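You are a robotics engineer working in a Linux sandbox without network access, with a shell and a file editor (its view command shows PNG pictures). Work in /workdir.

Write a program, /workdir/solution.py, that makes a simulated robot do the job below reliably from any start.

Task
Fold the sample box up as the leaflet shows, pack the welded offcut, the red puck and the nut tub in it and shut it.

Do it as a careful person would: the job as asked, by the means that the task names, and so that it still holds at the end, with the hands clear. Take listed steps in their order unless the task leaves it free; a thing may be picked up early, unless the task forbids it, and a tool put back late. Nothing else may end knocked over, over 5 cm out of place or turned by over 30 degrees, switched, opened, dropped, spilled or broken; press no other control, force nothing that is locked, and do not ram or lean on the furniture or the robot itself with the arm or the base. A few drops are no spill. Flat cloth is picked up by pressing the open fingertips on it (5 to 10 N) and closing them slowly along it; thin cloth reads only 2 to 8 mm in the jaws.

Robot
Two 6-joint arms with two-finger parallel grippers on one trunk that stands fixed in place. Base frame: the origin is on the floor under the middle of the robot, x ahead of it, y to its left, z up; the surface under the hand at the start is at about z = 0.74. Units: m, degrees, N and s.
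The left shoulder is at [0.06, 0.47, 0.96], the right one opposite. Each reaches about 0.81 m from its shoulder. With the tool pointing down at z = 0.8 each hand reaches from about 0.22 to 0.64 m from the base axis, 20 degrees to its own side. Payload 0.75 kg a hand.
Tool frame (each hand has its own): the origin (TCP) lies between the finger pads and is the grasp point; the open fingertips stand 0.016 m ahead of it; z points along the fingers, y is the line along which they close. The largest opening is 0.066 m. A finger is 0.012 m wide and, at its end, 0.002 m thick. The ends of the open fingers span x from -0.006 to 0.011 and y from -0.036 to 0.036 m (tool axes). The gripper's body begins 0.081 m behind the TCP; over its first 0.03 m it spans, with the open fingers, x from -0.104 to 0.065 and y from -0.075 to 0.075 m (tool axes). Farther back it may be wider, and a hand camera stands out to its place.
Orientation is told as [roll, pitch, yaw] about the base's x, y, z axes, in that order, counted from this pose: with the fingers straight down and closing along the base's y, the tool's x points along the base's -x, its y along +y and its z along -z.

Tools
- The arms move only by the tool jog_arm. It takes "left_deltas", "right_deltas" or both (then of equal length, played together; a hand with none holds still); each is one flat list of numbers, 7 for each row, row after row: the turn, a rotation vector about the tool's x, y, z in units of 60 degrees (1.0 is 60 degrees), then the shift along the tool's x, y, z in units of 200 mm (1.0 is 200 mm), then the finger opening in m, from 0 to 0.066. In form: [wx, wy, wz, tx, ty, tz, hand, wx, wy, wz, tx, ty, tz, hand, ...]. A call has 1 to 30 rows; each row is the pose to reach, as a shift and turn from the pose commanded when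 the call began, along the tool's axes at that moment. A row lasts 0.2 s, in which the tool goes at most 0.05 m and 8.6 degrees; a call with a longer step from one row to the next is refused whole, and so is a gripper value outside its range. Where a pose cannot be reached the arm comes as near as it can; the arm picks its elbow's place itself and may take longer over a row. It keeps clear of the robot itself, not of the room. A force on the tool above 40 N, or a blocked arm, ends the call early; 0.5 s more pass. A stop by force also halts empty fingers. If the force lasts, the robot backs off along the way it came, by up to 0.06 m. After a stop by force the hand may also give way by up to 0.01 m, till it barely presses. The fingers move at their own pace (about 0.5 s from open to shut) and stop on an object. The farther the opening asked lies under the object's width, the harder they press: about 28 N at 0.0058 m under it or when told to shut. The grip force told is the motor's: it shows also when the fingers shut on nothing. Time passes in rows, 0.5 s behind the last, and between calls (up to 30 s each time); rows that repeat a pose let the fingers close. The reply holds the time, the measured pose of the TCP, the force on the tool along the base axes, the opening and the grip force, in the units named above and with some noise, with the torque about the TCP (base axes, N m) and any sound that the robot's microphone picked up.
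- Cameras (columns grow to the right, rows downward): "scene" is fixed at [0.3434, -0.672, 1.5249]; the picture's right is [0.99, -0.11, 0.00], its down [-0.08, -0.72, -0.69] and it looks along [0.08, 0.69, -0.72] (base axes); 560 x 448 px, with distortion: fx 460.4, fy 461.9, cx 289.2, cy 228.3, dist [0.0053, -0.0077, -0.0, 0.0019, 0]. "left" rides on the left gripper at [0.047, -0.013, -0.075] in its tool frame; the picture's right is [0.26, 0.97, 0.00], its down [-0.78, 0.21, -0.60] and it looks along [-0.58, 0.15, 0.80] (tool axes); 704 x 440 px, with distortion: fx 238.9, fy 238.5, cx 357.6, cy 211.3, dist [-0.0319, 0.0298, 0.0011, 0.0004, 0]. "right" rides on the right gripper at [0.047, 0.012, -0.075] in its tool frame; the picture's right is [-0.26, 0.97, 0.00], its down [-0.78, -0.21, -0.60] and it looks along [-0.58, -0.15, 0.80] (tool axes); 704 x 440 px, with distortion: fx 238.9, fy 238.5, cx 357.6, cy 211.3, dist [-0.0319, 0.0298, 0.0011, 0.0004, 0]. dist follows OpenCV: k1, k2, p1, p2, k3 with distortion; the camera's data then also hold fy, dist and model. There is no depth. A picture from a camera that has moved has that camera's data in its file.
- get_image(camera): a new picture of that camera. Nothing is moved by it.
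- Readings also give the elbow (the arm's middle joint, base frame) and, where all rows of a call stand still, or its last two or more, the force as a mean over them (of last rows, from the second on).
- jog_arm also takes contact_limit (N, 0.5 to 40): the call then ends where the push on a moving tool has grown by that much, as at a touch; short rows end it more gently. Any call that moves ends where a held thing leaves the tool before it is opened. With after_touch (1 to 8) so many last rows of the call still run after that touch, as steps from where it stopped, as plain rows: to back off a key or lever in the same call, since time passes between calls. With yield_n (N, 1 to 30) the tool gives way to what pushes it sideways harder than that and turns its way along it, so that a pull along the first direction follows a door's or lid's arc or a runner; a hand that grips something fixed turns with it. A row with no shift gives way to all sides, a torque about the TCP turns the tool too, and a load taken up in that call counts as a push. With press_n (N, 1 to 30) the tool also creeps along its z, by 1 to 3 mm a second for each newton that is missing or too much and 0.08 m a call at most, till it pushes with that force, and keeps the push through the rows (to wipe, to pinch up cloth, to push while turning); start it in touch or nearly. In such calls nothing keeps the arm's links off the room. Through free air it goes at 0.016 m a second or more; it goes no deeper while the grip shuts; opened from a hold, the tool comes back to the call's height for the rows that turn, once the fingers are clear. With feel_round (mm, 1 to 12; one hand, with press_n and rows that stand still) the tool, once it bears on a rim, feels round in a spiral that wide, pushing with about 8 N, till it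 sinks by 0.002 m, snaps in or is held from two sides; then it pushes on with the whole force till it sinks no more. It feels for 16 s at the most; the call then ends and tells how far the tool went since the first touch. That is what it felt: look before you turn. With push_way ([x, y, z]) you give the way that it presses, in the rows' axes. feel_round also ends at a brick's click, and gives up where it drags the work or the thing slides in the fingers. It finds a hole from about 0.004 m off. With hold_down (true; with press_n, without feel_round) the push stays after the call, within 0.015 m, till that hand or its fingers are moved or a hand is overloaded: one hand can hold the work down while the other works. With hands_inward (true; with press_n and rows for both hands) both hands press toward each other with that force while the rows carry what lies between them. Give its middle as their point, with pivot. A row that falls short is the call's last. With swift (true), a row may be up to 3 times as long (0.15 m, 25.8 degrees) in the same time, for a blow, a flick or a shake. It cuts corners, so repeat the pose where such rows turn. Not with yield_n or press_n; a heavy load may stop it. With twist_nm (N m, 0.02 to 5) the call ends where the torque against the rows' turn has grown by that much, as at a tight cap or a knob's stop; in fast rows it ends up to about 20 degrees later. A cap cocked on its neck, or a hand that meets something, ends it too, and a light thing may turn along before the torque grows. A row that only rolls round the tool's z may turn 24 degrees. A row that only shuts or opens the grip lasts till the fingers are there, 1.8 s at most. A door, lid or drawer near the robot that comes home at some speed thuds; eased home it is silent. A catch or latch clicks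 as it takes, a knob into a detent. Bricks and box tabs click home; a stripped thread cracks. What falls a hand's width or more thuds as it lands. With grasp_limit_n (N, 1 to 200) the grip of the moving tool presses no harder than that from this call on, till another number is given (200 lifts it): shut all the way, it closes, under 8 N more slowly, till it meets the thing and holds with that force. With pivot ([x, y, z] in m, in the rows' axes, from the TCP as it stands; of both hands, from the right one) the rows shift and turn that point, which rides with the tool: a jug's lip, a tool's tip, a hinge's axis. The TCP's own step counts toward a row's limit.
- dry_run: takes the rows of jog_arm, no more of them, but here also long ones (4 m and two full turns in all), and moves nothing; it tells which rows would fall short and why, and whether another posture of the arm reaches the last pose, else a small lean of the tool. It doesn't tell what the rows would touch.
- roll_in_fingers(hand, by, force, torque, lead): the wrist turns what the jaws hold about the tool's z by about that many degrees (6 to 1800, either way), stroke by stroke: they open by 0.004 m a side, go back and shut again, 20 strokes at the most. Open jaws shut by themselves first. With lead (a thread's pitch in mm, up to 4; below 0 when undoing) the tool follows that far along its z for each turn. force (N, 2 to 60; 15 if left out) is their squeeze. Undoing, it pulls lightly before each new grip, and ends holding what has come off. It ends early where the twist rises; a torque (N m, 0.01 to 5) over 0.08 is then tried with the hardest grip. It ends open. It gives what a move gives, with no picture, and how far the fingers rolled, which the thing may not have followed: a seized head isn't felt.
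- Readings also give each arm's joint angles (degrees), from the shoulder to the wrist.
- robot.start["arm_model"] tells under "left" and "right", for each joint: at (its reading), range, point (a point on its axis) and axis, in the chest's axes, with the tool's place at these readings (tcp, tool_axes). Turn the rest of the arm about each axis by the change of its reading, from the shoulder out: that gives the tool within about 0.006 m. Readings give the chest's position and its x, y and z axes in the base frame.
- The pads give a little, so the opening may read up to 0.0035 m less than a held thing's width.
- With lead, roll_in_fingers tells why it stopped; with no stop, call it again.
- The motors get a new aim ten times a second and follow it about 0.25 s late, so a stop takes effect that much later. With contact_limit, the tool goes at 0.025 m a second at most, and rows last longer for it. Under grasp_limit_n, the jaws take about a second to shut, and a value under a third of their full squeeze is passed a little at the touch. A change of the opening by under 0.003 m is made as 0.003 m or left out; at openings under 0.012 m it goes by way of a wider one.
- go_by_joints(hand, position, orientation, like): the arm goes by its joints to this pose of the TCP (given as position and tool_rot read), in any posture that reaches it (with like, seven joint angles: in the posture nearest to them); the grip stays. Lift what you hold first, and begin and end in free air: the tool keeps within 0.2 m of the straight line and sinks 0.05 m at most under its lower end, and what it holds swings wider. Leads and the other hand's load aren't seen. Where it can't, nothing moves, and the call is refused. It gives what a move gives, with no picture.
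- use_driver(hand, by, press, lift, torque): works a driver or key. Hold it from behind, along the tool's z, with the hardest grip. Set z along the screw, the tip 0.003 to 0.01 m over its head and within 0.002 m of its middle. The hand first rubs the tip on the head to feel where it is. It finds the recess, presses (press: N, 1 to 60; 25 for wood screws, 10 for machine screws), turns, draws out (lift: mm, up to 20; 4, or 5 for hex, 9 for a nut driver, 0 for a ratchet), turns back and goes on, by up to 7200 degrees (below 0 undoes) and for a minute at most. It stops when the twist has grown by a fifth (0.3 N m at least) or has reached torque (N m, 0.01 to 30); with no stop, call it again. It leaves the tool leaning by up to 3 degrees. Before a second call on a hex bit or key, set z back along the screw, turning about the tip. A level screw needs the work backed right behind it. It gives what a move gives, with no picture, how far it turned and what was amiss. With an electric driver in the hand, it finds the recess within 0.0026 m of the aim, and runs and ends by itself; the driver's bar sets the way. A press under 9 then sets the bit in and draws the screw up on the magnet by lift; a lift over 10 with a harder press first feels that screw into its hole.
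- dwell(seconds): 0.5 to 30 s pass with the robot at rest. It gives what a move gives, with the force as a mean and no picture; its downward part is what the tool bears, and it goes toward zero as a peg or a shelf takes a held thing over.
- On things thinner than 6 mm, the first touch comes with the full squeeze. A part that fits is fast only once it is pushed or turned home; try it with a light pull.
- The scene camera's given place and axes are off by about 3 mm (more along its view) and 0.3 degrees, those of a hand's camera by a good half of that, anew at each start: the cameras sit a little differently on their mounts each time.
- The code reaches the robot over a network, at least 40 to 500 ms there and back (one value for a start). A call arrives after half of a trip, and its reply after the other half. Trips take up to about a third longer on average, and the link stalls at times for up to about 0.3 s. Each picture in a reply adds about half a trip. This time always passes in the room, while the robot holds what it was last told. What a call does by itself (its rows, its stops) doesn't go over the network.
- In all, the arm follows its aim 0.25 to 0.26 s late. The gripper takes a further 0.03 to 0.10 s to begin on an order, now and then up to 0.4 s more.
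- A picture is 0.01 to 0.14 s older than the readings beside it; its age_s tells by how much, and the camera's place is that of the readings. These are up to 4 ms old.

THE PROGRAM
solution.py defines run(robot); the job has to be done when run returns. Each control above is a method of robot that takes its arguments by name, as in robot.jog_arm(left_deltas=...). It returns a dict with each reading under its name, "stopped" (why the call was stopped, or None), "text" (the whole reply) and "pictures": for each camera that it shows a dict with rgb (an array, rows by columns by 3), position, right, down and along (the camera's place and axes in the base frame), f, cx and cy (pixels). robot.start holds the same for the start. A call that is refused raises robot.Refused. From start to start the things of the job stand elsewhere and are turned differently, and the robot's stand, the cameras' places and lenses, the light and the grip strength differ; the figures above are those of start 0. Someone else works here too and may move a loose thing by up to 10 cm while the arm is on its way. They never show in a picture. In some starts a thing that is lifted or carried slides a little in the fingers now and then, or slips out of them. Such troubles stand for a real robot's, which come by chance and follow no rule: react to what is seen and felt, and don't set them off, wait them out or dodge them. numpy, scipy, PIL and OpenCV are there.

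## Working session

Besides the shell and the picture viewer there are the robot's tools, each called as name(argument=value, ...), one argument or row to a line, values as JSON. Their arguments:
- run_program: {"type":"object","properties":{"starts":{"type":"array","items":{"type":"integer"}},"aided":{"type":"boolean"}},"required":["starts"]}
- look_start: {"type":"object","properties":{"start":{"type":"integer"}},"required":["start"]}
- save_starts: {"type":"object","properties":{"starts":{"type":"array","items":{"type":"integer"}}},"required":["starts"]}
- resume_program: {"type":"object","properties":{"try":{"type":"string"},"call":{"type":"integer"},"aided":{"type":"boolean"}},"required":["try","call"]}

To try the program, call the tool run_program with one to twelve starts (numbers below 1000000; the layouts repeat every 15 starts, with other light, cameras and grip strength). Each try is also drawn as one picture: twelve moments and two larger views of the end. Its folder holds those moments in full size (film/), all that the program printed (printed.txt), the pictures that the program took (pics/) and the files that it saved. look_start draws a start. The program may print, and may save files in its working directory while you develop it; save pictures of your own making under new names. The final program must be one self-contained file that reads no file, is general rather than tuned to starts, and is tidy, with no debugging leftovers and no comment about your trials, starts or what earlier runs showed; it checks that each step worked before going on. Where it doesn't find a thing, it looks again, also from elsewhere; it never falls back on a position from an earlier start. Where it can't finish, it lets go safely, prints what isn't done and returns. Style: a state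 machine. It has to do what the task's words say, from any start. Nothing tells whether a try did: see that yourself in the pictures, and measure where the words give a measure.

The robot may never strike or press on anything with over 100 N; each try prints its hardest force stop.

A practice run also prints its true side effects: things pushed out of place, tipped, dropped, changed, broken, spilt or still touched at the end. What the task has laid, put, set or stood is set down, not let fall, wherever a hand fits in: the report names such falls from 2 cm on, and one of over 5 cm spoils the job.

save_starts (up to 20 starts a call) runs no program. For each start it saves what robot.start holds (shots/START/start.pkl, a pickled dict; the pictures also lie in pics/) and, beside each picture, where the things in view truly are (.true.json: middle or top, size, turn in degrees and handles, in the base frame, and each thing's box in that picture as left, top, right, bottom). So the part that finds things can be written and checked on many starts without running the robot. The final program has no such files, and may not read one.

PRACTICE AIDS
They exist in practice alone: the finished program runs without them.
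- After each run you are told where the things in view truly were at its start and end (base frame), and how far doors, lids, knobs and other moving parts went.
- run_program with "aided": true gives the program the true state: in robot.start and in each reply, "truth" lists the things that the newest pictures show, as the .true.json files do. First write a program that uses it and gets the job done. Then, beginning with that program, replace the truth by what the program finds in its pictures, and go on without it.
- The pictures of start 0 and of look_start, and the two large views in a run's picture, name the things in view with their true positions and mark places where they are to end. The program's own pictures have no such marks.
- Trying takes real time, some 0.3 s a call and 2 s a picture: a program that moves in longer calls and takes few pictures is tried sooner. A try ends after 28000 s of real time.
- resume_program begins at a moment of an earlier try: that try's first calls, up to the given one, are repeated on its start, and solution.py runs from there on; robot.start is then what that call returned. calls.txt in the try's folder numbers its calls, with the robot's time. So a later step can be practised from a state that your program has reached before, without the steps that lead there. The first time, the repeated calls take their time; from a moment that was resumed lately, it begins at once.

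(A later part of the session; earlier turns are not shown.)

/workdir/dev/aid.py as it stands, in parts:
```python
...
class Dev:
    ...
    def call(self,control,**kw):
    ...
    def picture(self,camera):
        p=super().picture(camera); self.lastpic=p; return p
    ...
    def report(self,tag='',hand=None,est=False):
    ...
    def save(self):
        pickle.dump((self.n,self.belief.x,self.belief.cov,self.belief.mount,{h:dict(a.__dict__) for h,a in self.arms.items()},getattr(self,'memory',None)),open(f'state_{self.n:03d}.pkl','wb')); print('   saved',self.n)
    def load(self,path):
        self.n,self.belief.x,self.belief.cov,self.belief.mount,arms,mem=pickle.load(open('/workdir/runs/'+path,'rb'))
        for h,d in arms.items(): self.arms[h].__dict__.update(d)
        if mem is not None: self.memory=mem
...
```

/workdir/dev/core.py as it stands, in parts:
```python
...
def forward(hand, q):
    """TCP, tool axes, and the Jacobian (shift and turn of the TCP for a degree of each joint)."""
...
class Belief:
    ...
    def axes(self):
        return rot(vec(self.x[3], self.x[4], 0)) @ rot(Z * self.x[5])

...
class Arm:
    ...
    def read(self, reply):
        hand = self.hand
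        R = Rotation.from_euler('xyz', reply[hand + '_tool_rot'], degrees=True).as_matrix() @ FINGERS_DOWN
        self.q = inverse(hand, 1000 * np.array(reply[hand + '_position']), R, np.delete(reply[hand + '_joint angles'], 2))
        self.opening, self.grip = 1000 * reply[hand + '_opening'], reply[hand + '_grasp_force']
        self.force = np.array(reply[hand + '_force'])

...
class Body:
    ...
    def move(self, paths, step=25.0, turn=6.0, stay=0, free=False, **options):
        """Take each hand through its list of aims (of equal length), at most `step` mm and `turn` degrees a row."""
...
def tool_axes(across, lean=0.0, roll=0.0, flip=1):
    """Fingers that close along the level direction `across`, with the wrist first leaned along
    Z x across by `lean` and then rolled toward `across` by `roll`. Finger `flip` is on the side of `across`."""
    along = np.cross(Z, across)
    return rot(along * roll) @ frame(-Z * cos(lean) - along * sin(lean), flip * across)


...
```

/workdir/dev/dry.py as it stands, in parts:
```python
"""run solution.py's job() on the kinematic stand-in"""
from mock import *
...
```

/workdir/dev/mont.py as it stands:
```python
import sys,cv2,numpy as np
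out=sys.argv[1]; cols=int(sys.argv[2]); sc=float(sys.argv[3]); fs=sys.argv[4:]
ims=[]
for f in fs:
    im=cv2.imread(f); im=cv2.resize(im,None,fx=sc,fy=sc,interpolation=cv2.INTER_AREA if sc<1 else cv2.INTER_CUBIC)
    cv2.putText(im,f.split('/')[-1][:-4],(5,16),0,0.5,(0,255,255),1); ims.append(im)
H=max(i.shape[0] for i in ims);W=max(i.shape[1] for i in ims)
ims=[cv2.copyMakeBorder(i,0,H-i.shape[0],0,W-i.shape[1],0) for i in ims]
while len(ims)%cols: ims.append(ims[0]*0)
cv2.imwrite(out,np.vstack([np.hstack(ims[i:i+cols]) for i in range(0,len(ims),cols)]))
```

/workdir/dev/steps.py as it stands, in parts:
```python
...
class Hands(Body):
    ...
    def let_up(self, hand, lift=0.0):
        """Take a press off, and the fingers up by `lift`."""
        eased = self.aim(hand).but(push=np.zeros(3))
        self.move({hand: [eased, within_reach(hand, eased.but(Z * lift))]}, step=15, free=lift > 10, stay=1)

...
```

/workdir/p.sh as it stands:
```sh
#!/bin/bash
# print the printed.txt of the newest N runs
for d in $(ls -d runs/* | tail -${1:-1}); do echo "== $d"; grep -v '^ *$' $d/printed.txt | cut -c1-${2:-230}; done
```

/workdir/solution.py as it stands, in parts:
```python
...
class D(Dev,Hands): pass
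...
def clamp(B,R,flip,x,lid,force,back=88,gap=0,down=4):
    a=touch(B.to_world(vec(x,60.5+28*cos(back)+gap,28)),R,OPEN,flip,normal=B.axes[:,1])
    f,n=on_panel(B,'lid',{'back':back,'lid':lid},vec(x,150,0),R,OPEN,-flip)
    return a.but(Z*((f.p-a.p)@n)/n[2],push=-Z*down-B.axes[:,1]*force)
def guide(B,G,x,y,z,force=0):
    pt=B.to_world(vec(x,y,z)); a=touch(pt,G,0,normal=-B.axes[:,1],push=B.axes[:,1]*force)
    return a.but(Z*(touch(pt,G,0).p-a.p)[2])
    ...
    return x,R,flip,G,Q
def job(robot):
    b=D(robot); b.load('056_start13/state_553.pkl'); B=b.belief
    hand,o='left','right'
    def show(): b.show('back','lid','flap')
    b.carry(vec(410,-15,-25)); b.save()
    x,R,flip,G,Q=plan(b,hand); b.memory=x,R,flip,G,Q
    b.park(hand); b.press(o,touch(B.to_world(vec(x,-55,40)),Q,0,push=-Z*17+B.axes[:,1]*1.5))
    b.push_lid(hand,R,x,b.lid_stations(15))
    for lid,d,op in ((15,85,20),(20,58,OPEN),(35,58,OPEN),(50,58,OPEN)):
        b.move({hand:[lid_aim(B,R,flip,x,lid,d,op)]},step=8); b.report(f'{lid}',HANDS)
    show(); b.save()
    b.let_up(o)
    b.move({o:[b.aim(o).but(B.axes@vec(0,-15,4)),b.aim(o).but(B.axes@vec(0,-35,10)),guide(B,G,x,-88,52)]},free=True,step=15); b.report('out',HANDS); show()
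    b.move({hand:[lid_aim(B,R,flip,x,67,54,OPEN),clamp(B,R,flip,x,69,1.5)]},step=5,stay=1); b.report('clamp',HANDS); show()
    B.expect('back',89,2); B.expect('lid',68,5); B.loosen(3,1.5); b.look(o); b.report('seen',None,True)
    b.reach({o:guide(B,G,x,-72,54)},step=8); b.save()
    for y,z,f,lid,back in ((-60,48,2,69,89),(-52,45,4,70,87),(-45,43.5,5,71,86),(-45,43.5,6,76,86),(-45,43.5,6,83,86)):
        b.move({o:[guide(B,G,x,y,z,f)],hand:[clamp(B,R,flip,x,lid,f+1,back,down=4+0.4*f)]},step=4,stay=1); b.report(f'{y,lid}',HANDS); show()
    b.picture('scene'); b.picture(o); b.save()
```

resume_program(
  try="056_start13",
  call=553,
  aided=true,
)

```text
start 13: the program ran to its end; ended at 1033 s after 34 calls; force stops 0; side effects: labbox lid is still touched; picture: runs/063_start13/film.png
truly, at the start (base frame, m): sample box middle [0.418, -0.005, 0.741], turned -11.0 degrees; welded offcut middle [0.452, -0.307, 0.751], turned 140.0 degrees; sample box inside top [0.418, -0.003, 0.743], turned -11.0 degrees; red puck middle [0.405, -0.23, 0.75], turned -86.0 degrees; nut tub middle [0.454, 0.294, 0.753], turned -41.0 degrees; sample box left back ear middle [0.333, 0.091, 0.741], turned to 0.0 degrees (shut 90.0, open 0.0); sample box left lid wing middle [0.357, 0.163, 0.741], turned to 0.0 degrees (shut 90.0, open 0.0); sample box left side middle [0.317, 0.015, 0.741], turned to 0.0 degrees (shut 90.0, open 0.0); sample box back wall middle [0.433, 0.071, 0.741], turned to -0.0 degrees (shut 90.0, open 0.0); sample box inner wall middle [0.394, -0.124, 0.741], turned to 0.0 degrees (shut 90.0, open 0.0); sample box lid middle [0.447, 0.142, 0.741], turned to -0.0 degrees (shut 90.0, open 0.0); sample box wall top middle [0.398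, -0.103, 0.741], turned to -0.0 degrees (shut 90.0, open 0.0); sample box front wall middle [0.402, -0.081, 0.741], turned to -0.0 degrees (shut 90.0, open 0.0); sample box lid flap middle [0.461, 0.209, 0.741], turned to 0.0 degrees (shut 90.0, open 0.0); sample box left front ear middle [0.302, -0.062, 0.741], turned to 0.0 degrees (shut 90.0, open 0.0); sample box right front ear middle [0.503, -0.102, 0.741], turned to -0.0 degrees (shut 90.0, open 0.0)
truly, at the end (base frame, m): sample box middle [0.408, -0.022, 0.741], turned -25.0 degrees; welded offcut middle [0.452, -0.307, 0.751], turned 140.0 degrees; sample box inside top [0.409, -0.021, 0.743], turned -25.0 degrees; red puck middle [0.405, -0.23, 0.75], turned -86.0 degrees; nut tub middle [0.454, 0.294, 0.753], turned -41.0 degrees; sample box lid middle [0.412, -0.013, 0.803], turned to 62.2 degrees (shut 90.0, open 0.0); sample box wall top middle [0.384, -0.073, 0.779], turned to 81.1 degrees (shut 90.0, open 0.0); sample box lid flap middle [0.387, -0.067, 0.82], turned to 59.1 degrees (shut 90.0, open 0.0); sample box back wall middle [0.432, 0.031, 0.76], turned to 90.8 degrees (shut 90.0, open 0.0); sample box front wall middle [0.383, -0.076, 0.76], turned to 89.2 degrees (shut 90.0, open 0.0); sample box inner wall middle [0.386, -0.07, 0.761], turned to 97.7 degrees (shut 90.0, open 0.0); sample box right back ear middle [0.488, 0.001, 0.76], turned to 93.4 degrees (shut 90.0, open 0.0); sample box right front ear middle [0.441, -0.099, 0.761], turned to 89.4 degrees (shut 90.0, open 0.0); sample box right lid wing middle [0.481, -0.054, 0.792], turned to 91.3 degrees (shut 90.0, open 0.0); sample box left lid wing middle [0.336, 0.013, 0.792], turned to 89.8 degrees (shut 90.0, open 0.0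); sample box right side middle [0.485, -0.058, 0.76], turned to 88.2 degrees (shut 90.0, open 0.0)
truly, parts that move: sample box left back ear turns from 90 (shut) to 0 (open) degrees: 0 at the start, 0 to 93.4 on the way, 93.4 at the end; sample box left lid wing turns from 90 (shut) to 0 (open) degrees: 0 at the start, 0 to 89.8 on the way, 89.8 at the end; sample box left side turns from 90 (shut) to 0 (open) degrees: 0 at the start, 0 to 88.7 on the way, 88.7 at the end; sample box back wall turns from 90 (shut) to 0 (open) degrees: -0 at the start, -0 to 90.9 on the way, 90.8 at the end; sample box inner wall turns from 90 (shut) to 0 (open) degrees: 0 at the start, 0 to 97.9 on the way, 97.7 at the end; sample box lid turns from 90 (shut) to 0 (open) degrees: -0 at the start, -0 to 62.2 on the way, 62.2 at the end; sample box wall top turns from 90 (shut) to 0 (open) degrees: -0 at the start, -0 to 81.1 on the way, 81.1 at the end; sample box front wall turns from 90 (shut) to 0 (open) degrees: -0 at the start, -0 to 89.7 on the way, 89.2 at the end
```

```bash
cd /workdir; ./p.sh 1 190
```

```text
== runs/063_start13
[558] pinched: front=89 top=81 inner=98 back=21 flap=59 S+=88 BE+=93 S-=89 FE-=89 BE-=93 W-=90 box[408 -23 742  -6] |l e[-1 -1 -1] o1.9 F[-3  3  5]
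[562] carried: box[410 -17 741 -25] |l e[ 2 -1  4] o57.5 F[ 2 -1 -8]
   saved 562
0 [ 1.7 -4.9 -8.5] 1 [-0.   4.1 -9.1] [10.  0. -0.] [np.float64(28.329566415028665), np.float64(32.94658549863525), np.float64(66.45393735585623)]
[569] pressed: W+=91 |r e[-2  0  0] o0.0 F[ 1 -4 12]
[573] lid: FE+=90 |l e[1 1 1] o0.0 F[10  1 -7] |r e[-2  0  0] o0.0 F[ 0 -2 12]
[574] lid: lid=3 |l e[4 5 4] o0.0 F[-1  1 -8] |r e[-2  0  0] o0.0 F[ 2 -2 12]
[575] lid: lid=7 |l e[4 7 5] o0.0 F[ 1  1 -8] |r e[-2  0  0] o0.0 F[ 2 -3 12]
[576] lid: lid=10 |l e[5 8 6] o0.0 F[ 2  1 -7] |r e[-2  1  0] o0.0 F[ 2 -3 12]
[577] lid: back=74 |l e[5 5 6] o0.0 F[10 -1 -6] |r e[-2  1  0] o0.0 F[ 2 -2 13]
[578] lid: back=91 |l e[5 5 3] o0.0 F[-15   5   2] |r e[-2  1  0] o0.0 F[ 2 -3 13]
[579] 15: lid=17 |l e[-1 -7  3] o19.7 F[3 1 5] |r e[-2  1  0] o0.0 F[ 1 -2 12]
[580] 20: lid=31 |l e[ -6 -19   5] o66.0 F[3 0 7] |r e[-2  1  0] o0.0 F[ 1 -2 12]
[581] 35: lid=41 |l e[ -6 -12   1] o66.0 F[-13   5   5] |r e[-2  1  0] o0.0 F[ 2 -2 12]
[582] 50: lid=53 |l e[-4 -9  0] o66.0 F[-14   4   5] |r e[-2  1  0] o0.0 F[ 1 -2 12]
       back=90.8 lid=53.2 flap=59.1 [-4.  64.9 45. ] [-5.3  7.7 78. ] [ -2.3 -54.3  42.8]
   saved 582
   !! 584 {'right hand out of reach, approached as far as the arm can': "row 7 (row 7: the arm can't take that pose from this posture; short by 0.006 m and 5.0 
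[584] out: |l e[-4 -9  0] o66.0 F[-10   4   5] |r e[-4 -1 -3] o0.0 F[ 0  2 -3]
       back=90.8 lid=53.6 flap=59.1 [-3.4 64.5 44.5] [-4.7  7.4 77.5] [  0.1 -89.3  52.6]
[585] clamp: lid=62 box[408 -22 741 -25] |l e[ 0 -2  2] o65.9 F[-8  4  2] |r e[-4 -1 -2] o0.0 F[ 0  2 -5]
       back=90.8 lid=62.2 flap=59.1 [ 0.  59.7 33.6] [-0.4  2.7 66.6] [ -0.3 -89.4  52.9]
[586] seen:
ob
    b.reach({o:guide(B,G,x,-72,54)},step=8); b.save()
    ~~~~~~~^^^^^^^^^^^^^^^^^^^^^^^^^^^^^^^^
  File "/workdir/dev/core.py", line 639, in reach
    self.move({hand: [goal] for hand, goal in goals.items()}, free=True, **options)
    ~~~~~~~~~^^^^^^^^^^^^^^^^^^^^^^^^^^^^^^^^^^^^^^^^^^^^^^^^^^^^^^^^^^^^^^^^^^^^^^
  File "/workdir/dev/core.py", line 623, in move
    reply = self.call('jog_arm', **deltas, **options)
  File "/workdir/dev/aid.py", line 19, in call
    r=super().call(control,**kw); self.n=getattr(self,'n',0)+1; self.last=r
  File "/workdir/dev/core.py", line 589, in call
    reply = getattr(self.robot, control)(**arguments)
           ~~~~~~~~~~~~^^
Refused: row 1 steps farther than a row can; nothing moved
```

```bash
cd /workdir; grep -n "out of reach" runs/063_start13/printed.txt | cut -c1-400; tail -5 runs/063_start13/calls.txt | cut -c1-600; python3 - <<'E'
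import pickle,sys; sys.path.insert(0,'dev')
from core import *
np.set_printoptions(precision=1,suppress=True,linewidth=200)
f=open('runs/063_start13/log.pkl','rb')
while 1:
    try: n,c,A,T=pickle.load(f)
    except EOFError: break
    if n>=582: a=A['right']; print(n,'q',a[0],'sent',a[1],'rest',a[8],forward('right',a[0])[0])
E
```

```text
18:   !! 584 {'right hand out of reach, approached as far as the arm can': "row 7 (row 7: the arm can't take that pose from this posture; short by 0.006 m and 5.0 
582 1026.8 s jog_arm
583 1028.7 s jog_arm
584 1030.8 s jog_arm
585 1032.8 s jog_arm
586 1032.8 s get_image
582 q [  59.2   31.6  112.5 -106.4   14.1    7.4] sent [  59.5   32.5  113.1 -106.8   13.3    7.8] rest [  59.3   31.7  112.6 -107.2   15.3    7.8] [360.8 -57.1 792.3]
583 q [  59.3   31.6  112.6 -108.3   15.4    9. ] sent [  59.3   30.1  111.7 -107.4   15.4    8. ] rest [  59.3   31.7  112.6 -107.2   15.3    7.8] [364.1 -57.5 794.6]
584 q [ 54.9  25.3 117.7 -75.6   6.1 -28.5] sent [  48.6   26.4  107.5   15.7   21.7 -124.6] rest [  48.7   26.6  108.5   15.5   21.6 -124.5] [351.8 -90.2 804.7]
585 q [ 54.9  25.2 117.6 -72.3   6.  -31.1] sent [ 54.8  25.  116.7 -75.4   6.2 -28.6] rest [  48.7   26.6  108.5   15.5   21.6 -124.5] [351.7 -90.  805.2]
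```

View /workdir/runs/063_start13/look_586.jpg

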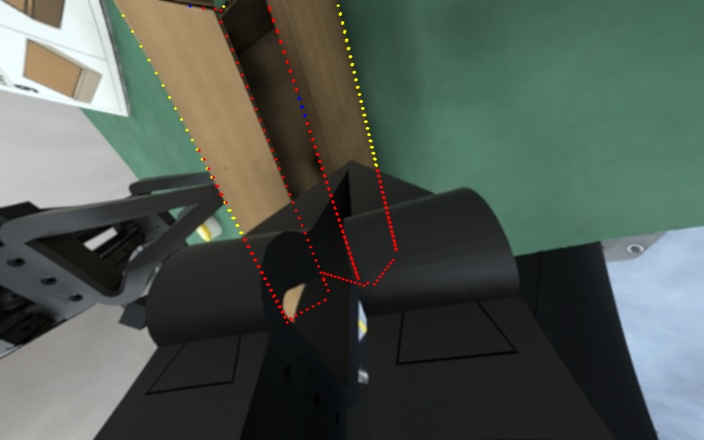

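resume_program(
  try="063_start13",
  call=562,
  aided=true,
)

```text
start 13: the program ran to its end; ended at 1037 s after 30 calls; force stops 0; side effects: labbox lid is still touched; labbox flap is still touched; picture: runs/064_start13/film.png
truly, at the start (base frame, m): sample box middle [0.418, -0.005, 0.741], turned -11.0 degrees; welded offcut middle [0.452, -0.307, 0.751], turned 140.0 degrees; sample box inside top [0.418, -0.003, 0.743], turned -11.0 degrees; red puck middle [0.405, -0.23, 0.75], turned -86.0 degrees; nut tub middle [0.454, 0.294, 0.753], turned -41.0 degrees; sample box left back ear middle [0.333, 0.091, 0.741], turned to 0.0 degrees (shut 90.0, open 0.0); sample box left lid wing middle [0.357, 0.163, 0.741], turned to 0.0 degrees (shut 90.0, open 0.0); sample box left side middle [0.317, 0.015, 0.741], turned to 0.0 degrees (shut 90.0, open 0.0); sample box back wall middle [0.433, 0.071, 0.741], turned to -0.0 degrees (shut 90.0, open 0.0); sample box inner wall middle [0.394, -0.124, 0.741], turned to 0.0 degrees (shut 90.0, open 0.0); sample box lid middle [0.447, 0.142, 0.741], turned to -0.0 degrees (shut 90.0, open 0.0); sample box wall top middle [0.398, -0.103, 0.741], turned to -0.0 degrees (shut 90.0, open 0.0); sample box front wall middle [0.402, -0.081, 0.741], turned to -0.0 degrees (shut 90.0, open 0.0); sample box lid flap middle [0.461, 0.209, 0.741], turned to 0.0 degrees (shut 90.0, open 0.0); sample box left front ear middle [0.302, -0.062, 0.741], turned to 0.0 degrees (shut 90.0, open 0.0); sample box right front ear middle [0.503, -0.102, 0.741], turned to -0.0 degrees (shut 90.0, open 0.0)
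truly, at the end (base frame, m): sample box middle [0.407, -0.026, 0.741], turned -25.0 degrees; welded offcut middle [0.452, -0.307, 0.751], turned 140.0 degrees; sample box inside top [0.408, -0.024, 0.743], turned -25.0 degrees; red puck middle [0.405, -0.23, 0.75], turned -86.0 degrees; nut tub middle [0.454, 0.294, 0.753], turned -41.0 degrees; sample box lid flap middle [0.391, -0.061, 0.811], turned to 115.5 degrees (shut 90.0, open 0.0); sample box wall top middle [0.384, -0.077, 0.779], turned to 80.8 degrees (shut 90.0, open 0.0); sample box inner wall middle [0.385, -0.073, 0.761], turned to 97.9 degrees (shut 90.0, open 0.0); sample box lid middle [0.411, -0.017, 0.802], turned to 63.6 degrees (shut 90.0, open 0.0); sample box front wall middle [0.383, -0.08, 0.76], turned to 89.2 degrees (shut 90.0, open 0.0); sample box back wall middle [0.432, 0.028, 0.76], turned to 90.8 degrees (shut 90.0, open 0.0); sample box right back ear middle [0.488, -0.003, 0.76], turned to 93.4 degrees (shut 90.0, open 0.0); sample box right front ear middle [0.44, -0.103, 0.761], turned to 89.4 degrees (shut 90.0, open 0.0); sample box left lid wing middle [0.336, 0.009, 0.791], turned to 89.8 degrees (shut 90.0, open 0.0); sample box right lid wing middle [0.48, -0.057, 0.791], turned to 91.3 degrees (shut 90.0, open 0.0); sample box left side middle [0.331, 0.009, 0.76], turned to 88.7 degrees (shut 90.0, open 0.0)
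truly, parts that move: sample box left back ear turns from 90 (shut) to 0 (open) degrees: 0 at the start, 0 to 93.4 on the way, 93.4 at the end; sample box left lid wing turns from 90 (shut) to 0 (open) degrees: 0 at the start, 0 to 89.8 on the way, 89.8 at the end; sample box left side turns from 90 (shut) to 0 (open) degrees: 0 at the start, 0 to 88.7 on the way, 88.7 at the end; sample box back wall turns from 90 (shut) to 0 (open) degrees: -0 at the start, -0 to 90.9 on the way, 90.8 at the end; sample box inner wall turns from 90 (shut) to 0 (open) degrees: 0 at the start, 0 to 97.9 on the way, 97.9 at the end; sample box lid turns from 90 (shut) to 0 (open) degrees: -0 at the start, -0 to 63.6 on the way, 63.6 at the end; sample box wall top turns from 90 (shut) to 0 (open) degrees: -0 at the start, -0 to 80.9 on the way, 80.8 at the end; sample box front wall turns from 90 (shut) to 0 (open) degrees: -0 at the start, -0 to 89.6 on the way, 89.2 at the end
```

```bash
cd /workdir; ./p.sh 1 190
```

```text
== runs/064_start13
0 [ 1.7 -4.9 -8.5] 1 [-0.   4.1 -9.1] [10.  0. -0.] [np.float64(28.329566415028665), np.float64(32.94658549863525), np.float64(66.45393735585623)]
[567] pressed: front=89 top=81 inner=98 back=21 S+=88 BE+=93 W+=91 S-=89 FE-=89 BE-=93 W-=90 box[410 -17 743 -25] |r e[-1 -2  0] o0.0 F[ 0 -3 13]
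[571] lid: flap=59 FE+=90 |l e[ 0  1 -2] o0.0 F[14  0 -5] |r e[-1 -2  0] o0.0 F[ 0 -3 13]
[572] lid: lid=3 |l e[3 5 3] o0.0 F[ 1  1 -8] |r e[-1 -2  0] o0.0 F[ 0 -2 13]
[573] lid: lid=7 |l e[3 7 5] o0.0 F[ 3  2 -7] |r e[-1 -2  0] o0.0 F[ 1 -2 14]
[574] lid: back=57 lid=10 |l e[4 9 7] o0.0 F[ 0  1 -7] |r e[-1 -2  0] o0.0 F[ 0 -2 14]
[575] lid: back=73 |l e[4 7 5] o0.0 F[ 2  1 -6] |r e[-1 -2  0] o0.0 F[ 1 -2 14]
[576] lid: back=90 |l e[4 6 3] o0.0 F[-13   5   1] |r e[-1 -2  0] o0.0 F[ 1 -2 14]
[577] 15: lid=14 |l e[ 0 -3  4] o19.9 F[3 1 6] |r e[-1 -2  0] o0.0 F[ 0 -1 14]
[578] 20: lid=21 |l e[-1 -5  4] o65.9 F[2 1 6] |r e[-1 -2  0] o0.0 F[ 0 -1 15]
[579] 35: lid=32 |l e[0 0 3] o65.8 F[-14   6   4] |r e[-1 -2  0] o0.0 F[ 1 -2 15]
[580] 46: lid=43 |l e[0 0 2] o65.9 F[-14   6   5] |r e[-1 -2  0] o0.0 F[ 1 -1 14]
       back=90.9 lid=43.2 flap=59.1 [-0.2 76.  50.2] [-0.7 18.9 83.2] [ -1.5 -57.   40.7]
   saved 580
[582] out: |l e[ 0 -1  2] o66.0 F[-12   5   4] |r e[-1  0  0] o0.0 F[ 3 13 -7]
       back=90.8 lid=42.9 flap=59.1 [ 0.3 75.3 49.6] [-0.  18.2 82.6] [ -1.1 -90.   53.1]
[583] clamp: lid=62 box[409 -21 741 -25] |l e[2 3 1] o66.0 F[-15   6   4] |r e[-1  0  0] o0.0 F[ 3 10 -6]
       back=90.8 lid=61.6 flap=59.1 [ 1.5 64.8 32.5] [ 1.9  7.8 65.7] [ -1.  -90.5  53.2]
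[584] seen:
   saved 585
[586] (-60, 69): flap=72 |l e[2 3 3] o65.9 F[-14   7   6] |r e[ 0  0 -1] o0.0 F[ -3 -16   3]
       back=90.8 lid=61.4 flap=72.5 [ 1.8 64.7 32.9] [ 1.8  7.7 66.1] [  0.3 -62.4  48.1]
[587] (-52, 70): flap=88 |l e[2 3 2] o65.9 F[-3  5  1] |r e[ 0 -2 -2] o0.0 F[ -2 -12   2]
       back=90.8 lid=61.2 flap=87.9 [ 1.4 64.9 33.2] [ 2.   7.9 66.2] [  0.3 -56.6  43.5]
[588] (-45, 71): flap=104 |l e[2 2 2] o65.9 F[5 5 3] |r e[ 1 -2 -2] o0.0 F[ -4 -17   1]
       back=90.8 lid=59.9 flap=103.8 [ 1.9 64.9 34. ] [ 2.1  8.1 67.3] [  0.8 -49.6  42.5]
[589] (-45, 76): flap=112 box[407 -26 741 -25] |l e[3 0 8] o65.8 F[ 0  7 10] |r e[ 1  0 -2] o0.0 F[ -2 -14   0]
       back=90.9 lid=59.9 flap=111.6 [ 3.  62.8 34.1] [ 2.8  6.  67.3] [  1.1 -47.3  42.8]
[590] (-45, 83): flap=116 |l e[ 3 -2 12] o65.8 F[-2  8 14] |r e[ 1  1 -2] o0.0 F[ -3 -14   0]
       back=90.9 lid=63.5 flap=115.5 [ 3.  60.7 30.7] [ 2.8  4.  64.2] [  0.9 -46.8  42.9]
   saved 592
```

```bash
cd /workdir; python3 - <<'E'
s=open('solution.py').read()
s=s[:s.index("def job")]+'''
def job(robot):
    b=D(robot); b.load('064_start13/state_592.pkl'); B=b.belief; x,R,flip,G,Q=b.memory
    hand,o='left','right'
    def show(): b.show('back','lid','flap')
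    B.x[:2]+=B.axes[:2,1]*-8
    for lid,f in ((74,10),(82,10)):
        b.move({o:[guide(B,G,x,-46,43.5,2.5)],hand:[clamp(B,R,flip,x,lid,1,90,gap=3,down=f)]},step=4,stay=1); b.report(f'{lid}',HANDS); show()
    b.move({o:[guide(B,G,x,-62,46),guide(B,G,x,-90,60)]},free=True); b.report('out',HANDS); show()
    for f in (6,14):
        b.move({hand:[clamp(B,R,flip,x,91,0,88,gap=5,down=f)]},step=4,stay=2); b.report(f'home {f}',hand); show()
    b.save()
    b.let_up(hand,15); b.report('up',hand); show(); b.let_up(hand,70); b.report('up',hand); show()
    for k in range(3): b.call('dwell',seconds=20); show()
    b.picture('scene'); b.picture(o); show(); b.save()
'''
open('solution.py','w').write(s)
E
```

```text
(no output)
```

resume_program(
  try="064_start13",
  call=592,
  aided=true,
)

```text
start 13: the program ran to its end; ended at 1109 s after 12 calls; force stops 0; side effects: none; picture: runs/065_start13/film.png
truly, at the start (base frame, m): sample box middle [0.418, -0.005, 0.741], turned -11.0 degrees; welded offcut middle [0.452, -0.307, 0.751], turned 140.0 degrees; sample box inside top [0.418, -0.003, 0.743], turned -11.0 degrees; red puck middle [0.405, -0.23, 0.75], turned -86.0 degrees; nut tub middle [0.454, 0.294, 0.753], turned -41.0 degrees; sample box left back ear middle [0.333, 0.091, 0.741], turned to 0.0 degrees (shut 90.0, open 0.0); sample box left lid wing middle [0.357, 0.163, 0.741], turned to 0.0 degrees (shut 90.0, open 0.0); sample box left side middle [0.317, 0.015, 0.741], turned to 0.0 degrees (shut 90.0, open 0.0); sample box back wall middle [0.433, 0.071, 0.741], turned to -0.0 degrees (shut 90.0, open 0.0); sample box inner wall middle [0.394, -0.124, 0.741], turned to 0.0 degrees (shut 90.0, open 0.0); sample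 box lid middle [0.447, 0.142, 0.741], turned to -0.0 degrees (shut 90.0, open 0.0); sample box wall top middle [0.398, -0.103, 0.741], turned to -0.0 degrees (shut 90.0, open 0.0); sample box front wall middle [0.402, -0.081, 0.741], turned to -0.0 degrees (shut 90.0, open 0.0); sample box lid flap middle [0.461, 0.209, 0.741], turned to 0.0 degrees (shut 90.0, open 0.0); sample box left front ear middle [0.302, -0.062, 0.741], turned to 0.0 degrees (shut 90.0, open 0.0); sample box right front ear middle [0.503, -0.102, 0.741], turned to -0.0 degrees (shut 90.0, open 0.0)
truly, at the end (base frame, m): sample box middle [0.406, -0.025, 0.741], turned -25.0 degrees; welded offcut middle [0.452, -0.307, 0.751], turned 140.0 degrees; sample box inside top [0.407, -0.024, 0.743], turned -25.0 degrees; red puck middle [0.405, -0.23, 0.75], turned -86.0 degrees; nut tub middle [0.454, 0.294, 0.753], turned -41.0 degrees; sample box wall top middle [0.383, -0.076, 0.779], turned to 80.8 degrees (shut 90.0, open 0.0); sample box front wall middle [0.382, -0.079, 0.76], turned to 89.2 degrees (shut 90.0, open 0.0); sample box inner wall middle [0.385, -0.073, 0.761], turned to 97.9 degrees (shut 90.0, open 0.0); sample box lid flap middle [0.387, -0.068, 0.765], turned to 85.6 degrees (shut 90.0, open 0.0); sample box left front ear middle [0.327, -0.05, 0.76], turned to 89.4 degrees (shut 90.0, open 0.0); sample box lid middle [0.41, -0.018, 0.779], turned to 93.4 degrees (shut 90.0, open 0.0); sample box back wall middle [0.432, 0.03, 0.76], turned to 86.4 degrees (shut 90.0, open 0.0); sample box right back ear middle [0.487, -0.001, 0.76], turned to 90.0 degrees (shut 90.0, open 0.0); sample box left back ear middle [0.372, 0.051, 0.76], turned to 92.1 degrees (shut 90.0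, open 0.0); sample box right lid wing middle [0.48, -0.054, 0.765], turned to 91.3 degrees (shut 90.0, open 0.0); sample box left lid wing middle [0.336, 0.013, 0.765], turned to 89.8 degrees (shut 90.0, open 0.0)
truly, parts that move: sample box left back ear turns from 90 (shut) to 0 (open) degrees: 0 at the start, 0 to 93.4 on the way, 92.1 at the end; sample box left lid wing turns from 90 (shut) to 0 (open) degrees: 0 at the start, 0 to 89.8 on the way, 89.8 at the end; sample box left side turns from 90 (shut) to 0 (open) degrees: 0 at the start, 0 to 88.8 on the way, 88.8 at the end; sample box back wall turns from 90 (shut) to 0 (open) degrees: -0 at the start, -0 to 90.9 on the way, 86.4 at the end; sample box inner wall turns from 90 (shut) to 0 (open) degrees: 0 at the start, 0 to 97.9 on the way, 97.9 at the end; sample box lid turns from 90 (shut) to 0 (open) degrees: -0 at the start, -0 to 93.4 on the way, 93.4 at the end; sample box wall top turns from 90 (shut) to 0 (open) degrees: -0 at the start, -0 to 80.9 on the way, 80.8 at the end; sample box front wall turns from 90 (shut) to 0 (open) degrees: -0 at the start, -0 to 89.6 on the way, 89.2 at the end
```

```bash
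cd /workdir; ./p.sh 1 190
```

```text
== runs/065_start13
[593] 74: front=89 top=81 inner=98 back=91 lid=70 flap=99 S+=88 BE+=93 W+=91 FE-=89 BE-=93 box[407 -26 741 -25] |l e[1 3 2] o66.0 F[-8  5  8] |r e[-1  0 -4] o0.0 F[ 4 14 -9]
       back=90.8 lid=70.2 flap=98.7 [ 0.3 66.9 24.9] [ 1.1 10.  58.4] [ -1.3 -48.6  41. ]
[594] 82: lid=82 flap=95 S-=89 |l e[0 3 0] o66.0 F[-2  3  7] |r e[-1  0 -2] o0.0 F[ 0  3 -9]
       back=89.5 lid=81.6 flap=94.6 [-1.  67.1 15.1] [-0.3 10.1 48.3] [ -1.3 -48.8  42.4]
[595] out: |l e[0 3 0] o66.0 F[-3  2  7] |r e[-1  1  0] o0.0 F[ 4 12 -5]
       back=89.5 lid=82.1 flap=94.4 [-1.1 67.2 14.9] [-0.3 10.1 48. ] [ -0.9 -91.7  61. ]
[596] home 6: back=88 lid=89 flap=90 |l e[0 0 1] o66.0 F[ 3 -1  6]
       back=88.2 lid=89.2 flap=89.8 [ 0.2 67.2  9.6] [-0.1 10.1 42.8] [ -1.5 -93.   60.7]
[597] home 14: lid=93 flap=86 BE+=90 |l e[-1  1 -1] o66.0 F[ 6 -3  6]
       back=86.6 lid=93.1 flap=86.0 [-1.3 68.1  7.6] [-0.3 11.  40.6] [ -1.5 -93.2  60.8]
   saved 597
[598] up: |l e[3 1 7] o66.0 F[ 6 -2 -8]
       back=86.4 lid=93.4 flap=85.6 [ 3.7 67.3 30.4] [ 3.3 10.3 63.8] [ -1.5 -93.3  60.9]
[599] up: |l e[1 1 0] o66.0 F[ 1 -1 -8]
       back=86.4 lid=93.4 flap=85.6 [ 0.5 67.8 93.4] [  0.6  10.7 126.4] [ -1.4 -93.5  61.1]
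       back=86.4 lid=93.4 flap=85.6 [  3.   66.8 100.7] [  2.5   9.8 134. ] [ -1.1 -93.9  63.2]
       back=86.4 lid=93.4 flap=85.6 [  3.7  66.2 104.1] [  3.    9.3 137.5] [ -0.8 -93.4  64.8]
       back=86.4 lid=93.4 flap=85.6 [  4.   66.2 106.2] [  3.2   9.3 139.5] [ -0.3 -93.2  65.5]
       back=86.4 lid=93.4 flap=85.6 [  4.   66.2 106.2] [  3.2   9.3 139.5] [ -0.3 -93.2  65.5]
   saved 604
```

```bash
cd /workdir
ls runs/065_start13/pics | tail -4; python3 dev/mont.py v/m.png 2 1 $(ls runs/065_start13/pics/*.png | tail -2)
```

```text
666_scene.json
666_scene.png
667_right.json
667_right.png
```

View /workdir/v/m.png

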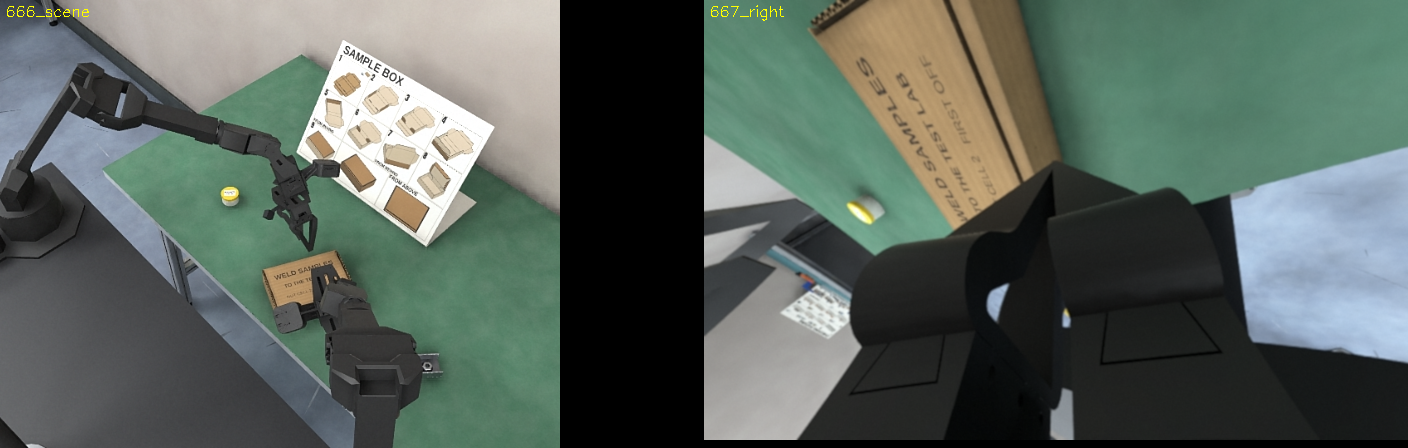

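```bash
cd /workdir; for r in 036 037 038 039 040 041 047 049 050 051 052 056; do f=runs/${r}_start13/solution.py; [ -f $f ] && { echo "== $r"; awk '/^def job/{p=1} p' $f | sed -n 2,14p | cut -c1-200; }; done; grep -v '^ *$' runs/046_start13/printed.txt | cut -c1-150 | tail -42
```

```text
== 036
    b=D(robot); b.seed(); B=b.belief
    b.park(*HANDS); b.look('scene'); b.look('left'); b.look('right'); b.report('start',None,True)
    FE,BE,SN,SF,WN,WF=('front ear',-1),('back ear',-1),('side',-1),('side',1),('wing',-1),('wing',1)
    b.straddle(FE,140); b.save()
    b.carry(FE,vec(405,-45,28)); b.save()
    b.bend(SF,FE,50,1.0); b.save()
    b.bend(WF,FE,50,1.0); b.save()
    b.straddle(SF,145); b.save()
== 037
    b=D(robot); b.load('036_start13/state_071.pkl'); B=b.belief
    FE,BE,SN,SF,WN,WF=('front ear',-1),('back ear',-1),('side',-1),('side',1),('wing',-1),('wing',1)
    b.straddle(SF,150,72); b.save()
    b.carry(SF,vec(415,-30,-15)); b.save()
    b.bend(SN,SF,52,0.7); b.save()
    b.bend(WN,SF,55,0.7); b.save()
    b.straddle(SN,90,42); b.save()
    b.turn_ear(FE,-45); b.save()
== 038
    b=D(robot); b.load('036_start13/state_071.pkl'); B=b.belief
    FE,BE,SN,SF,WN,WF=('front ear',-1),('back ear',-1),('side',-1),('side',1),('wing',-1),('wing',1)
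    b.straddle(SF,150,72); b.save()
    b.carry(SF,vec(415,-30,-15)); b.save()
    b.bend(SN,SF,52,0.7); b.save()
    b.bend(WN,SF,55,0.7); b.save()
    b.straddle(SN,90,42); b.save()
    b.turn_ear(FE,-45); b.save()
== 039
    b=D(robot); b.load('038_start13/state_089.pkl'); B=b.belief
    FE,BE,SN,SF,WN,WF=('front ear',-1),('back ear',-1),('side',-1),('side',1),('wing',-1),('wing',1)
    b.carry(vec(415,-30,-15)); b.save()
    b.bend(SN,SF,52,0.7); b.save()
    b.bend(WN,SF,55,0.7); b.save()
    b.straddle(SN,90,42); b.save()
    b.turn_ear(FE,-45); b.save()
== 040
    b=D(robot); b.load('039_start13/state_135.pkl'); B=b.belief
    b.straddle(SN,90,42); b.save()
    b.turn_ear(FE,-45); b.save()
    b.straddle(SN,150,72); b.save()
    b.turn_ear(FE,150); b.save()
    b.carry(vec(400,0,12)); b.save()
    b.turn_ear(FF,150); b.save()
    b.carry(vec(410,-20,-15)); b.save()
    b.bend('front',SN,52,1.0); b.save()
== 041
    b=D(robot); b.load('040_start13/state_171.pkl'); B=b.belief
    b.straddle(SN,150,72); b.save()
    b.turn_ear(FE,150); b.save()
    b.carry(vec(400,0,12)); b.save()
    b.turn_ear(FF,150); b.save()
    b.carry(vec(410,-20,-15)); b.save()
    b.bend('front',SN,52,1.0); b.save()
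== 047
    b=D(robot); b.load('046_start13/state_315.pkl'); B=b.belief
    hand,holder,s='right','left',-1
    a=b.aim(hand)
    b.move({hand:[a]},stay=2); b.report('hold',hand); print(b.last['text'])
    for o in (9,12,15,20,30):
        b.move({hand:[a.but(opening=o)]},stay=3); b.report(f'open {o}',hand); print([l for l in b.last['text'].split('\n') if 'ound' in l or 'click' in l])
    b.save()
== 049
    b=D(robot); b.load('048_start13/state_338.pkl'); B=b.belief
    for k,v in {'front':89,'top':82,'inner':97,FE:90,FF:90,SN:88,SF:88}.items(): B.expect(k,v,0.5)
    b.turn_ear(BE,150); b.save()
    b.straddle(WN,155,70); b.save()
    b.carry(vec(400,10,-15)); b.save()
    b.turn_ear(BF,150); b.save()
    b.carry(vec(405,-40,25)); b.save()
    b.straddle(WF,155,70); b.save()
    b.bend('flap',SN,45,0.8); b.save()
    b.straddle('flap',155,70); b.save()
== 050
    b=D(robot); b.load('049_start13/state_461.pkl'); B=b.belief
    B.expect(BE,54,3)
    b.straddle(WF,174,80); b.save()
    b.carry(vec(410,0,0)); b.save()
    b.straddle(WN,174,80); b.save()
    b.tuck_ear(BE,180); b.save()
    b.tuck_ear(BF,180); b.save()
== 051
    b=D(robot); b.load('050_start13/state_532.pkl'); B=b.belief
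    B.expect(BF,93,3); B.expect(WN,80,3)
    b.straddle(WN,176,86); b.save()
    b.carry(vec(405,-40,25)); b.save()
    b.straddle('flap',176,89); b.save()
    b.carry(vec(410,-25,-8)); b.save()
    b.raise_back(); b.save()
    R=leaning('left',B.to_world(vec(0,60,0)),32,-25)
    grip=touch(B.to_world(vec(84,-18,20)),tool_axes(B.axes@X,-40,0,1),0)
    if grip.R[:,2]@B.axes[:,1]<0: grip=touch(B.to_world(vec(84,-18,20)),tool_axes(B.axes@X,40,0,1),0)
    if b.room('right',[grip],NOTHING)<0: grip.R=grip.R@rot(Z*180); grip=touch(B.to_world(vec(84,-18,20)),grip.R,0)
    print(R[:,2]@B.axes*10,grip.R[:,2]@B.axes*10,b.room('right',[grip],NOTHING),b.room('left',b.lid_path(R,b.lid_stations()),hand_spheres(grip)))
    b.park('left'); b.pinch('right',grip,36)
== 052
    b=D(robot); b.load('051_start13/state_573.pkl'); B=b.belief
    b.bend('back',WN,60,1); b.save()
    hand,R,s,path=b.start_shut(15)
    b.move({hand: path[:0:-1] + [path[1].but(Z * 40)]}, step=15, free=True)
    b.let_go(other(hand), 36)
    B.expect('back', 45, 8); B.expect('lid', 5, 8); B.loosen(3, 2); b.look(hand); b.look(other(hand)); b.report('up', None, True); b.save()
    hand,R,s,path=b.start_shut(50)
    b.picture('right'); b.picture('scene'); b.memory=(hand,R,s); b.save()
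== 056
    b=D(robot); b.load('049_start13/state_443.pkl'); B=b.belief
    B.expect(BE,54,2); B.expect('flap',10,3)
    b.straddle('flap',79,10); B.expect('flap',38,3); b.straddle('flap',105,10); b.save()
    b.straddle(WF,176,86); b.save()
    b.carry(vec(410,0,0)); b.save()
    b.straddle(WN,176,86); b.save()
    b.tuck_ear(BE,180); b.save()
    b.tuck_ear(BF,180); b.save()
    b.carry(vec(410,-25,-8)); b.save()
    b.bend('back',WN,60,1); b.save()
[269] pinched: front=9 S+=73 FE+=75 S-=90 FE-=74 W-=9 box[405 -36 742  20] |r e[-1  0  0] o1.8 F[-8 -7  3]
[273] carried: S+=73(77) S-=74 box[415  13 742   8] |r e[0 2 3] o57.8 F[ 0  0 -8]
   saved 273
(np.float64(21.765161068782618), 9.5) 1 -10 [84.  35.   8.4] [-0.  -5.  -8.7]
[279] pinched: S+=89 W+=8 |l e[-4 -1  0] o1.8 F[ 5 -4 -1]
   saved 283
[284] lift: front=16 |l e[-2  0  3] o1.8 F[-1  2 13] |r e[  2 -12  -6] o0.0 F[ -8 -10  -7]
[285] lift: front=45 top=11 inner=10 FE+=85 box[415  20 741   7] |l e[1 3 3] o1.9 F[ 0  2 13] |r e[5 4 7] o0.0 F[ 0 -3 -7]
[286] lift: front=82 top=8 inner=7 FE+=89 S-=70 FE-=86 |l e[1 3 3] o1.9 F[ 1  1 14] |r e[-4  3 -2] o0.0 F[-11 -11   1]
   saved 286
[287] over: front=89 FE-=89 |r e[-1  2  2] o30.0 F[12 10 -5]
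[288] over: FE-=92 |r e[ 2 -2  0] o66.0 F[7 6 0]
[289] over: front=91 top=19 inner=12 FE+=98 FE-=95 |r e[ 4 -3  1] o66.0 F[ -6 -16   4]
[290] over: top=33 inner=16 FE+=110 FE-=100 |r e[ 3 -1  2] o66.0 F[ -6 -17   7]
[291] over: top=29 inner=35 |r e[ 4 -1  3] o66.0 F[ -5 -16   9]
   saved 293
[294] side: top=43 inner=39 S-=79 |r e[-6  4 -3] o48.2 F[ -6 -15   6]
[295] side: top=53 |r e[-7  5  1] o45.5 F[ -8 -13   9]
[296] side: inner=48 |r e[-5  7  4] o42.0 F[-12 -14  12]
   saved 298
[299] pivot: front=82 top=57 FE-=88 |r e[2 3 6] o66.0 F[10 15  0]
[300] pivot: |r e[-1  3  5] o66.0 F[ 9 14  1]
[301] pivot: front=85 FE-=91 |r e[-2  3  4] o66.0 F[ 7 12  2]
[302] pivot: inner=55 S-=82 FE-=88 |r e[-2  3  1] o66.0 F[ 9 14 -2]
[303] pivot: front=87 top=64 inner=62 FE-=91 box[415  16 741   8] |r e[ 0 -5 -5] o40.0 F[-10 -10   6]
   saved 305
[306] die: top=67 S-=85 |r e[ 1 -1  0] o34.1 F[-10 -10   6]
[307] die: top=74 |r e[1 1 1] o30.4 F[-9 -8  7]
[308] die: top=85 S-=88 |r e[ 1 -1  0] o27.6 F[-8 -9  6]
[309] die: top=90 inner=65 |r e[ 1 -1  1] o27.6 F[-8 -9  6]
[310] die: |r e[1 2 1] o27.5 F[-1  0  6]
   saved 312
[313] shut: front=90 top=70 inner=110 |r e[ 1 -1  1] o8.3 F[15 19 -9]
   saved 315
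```

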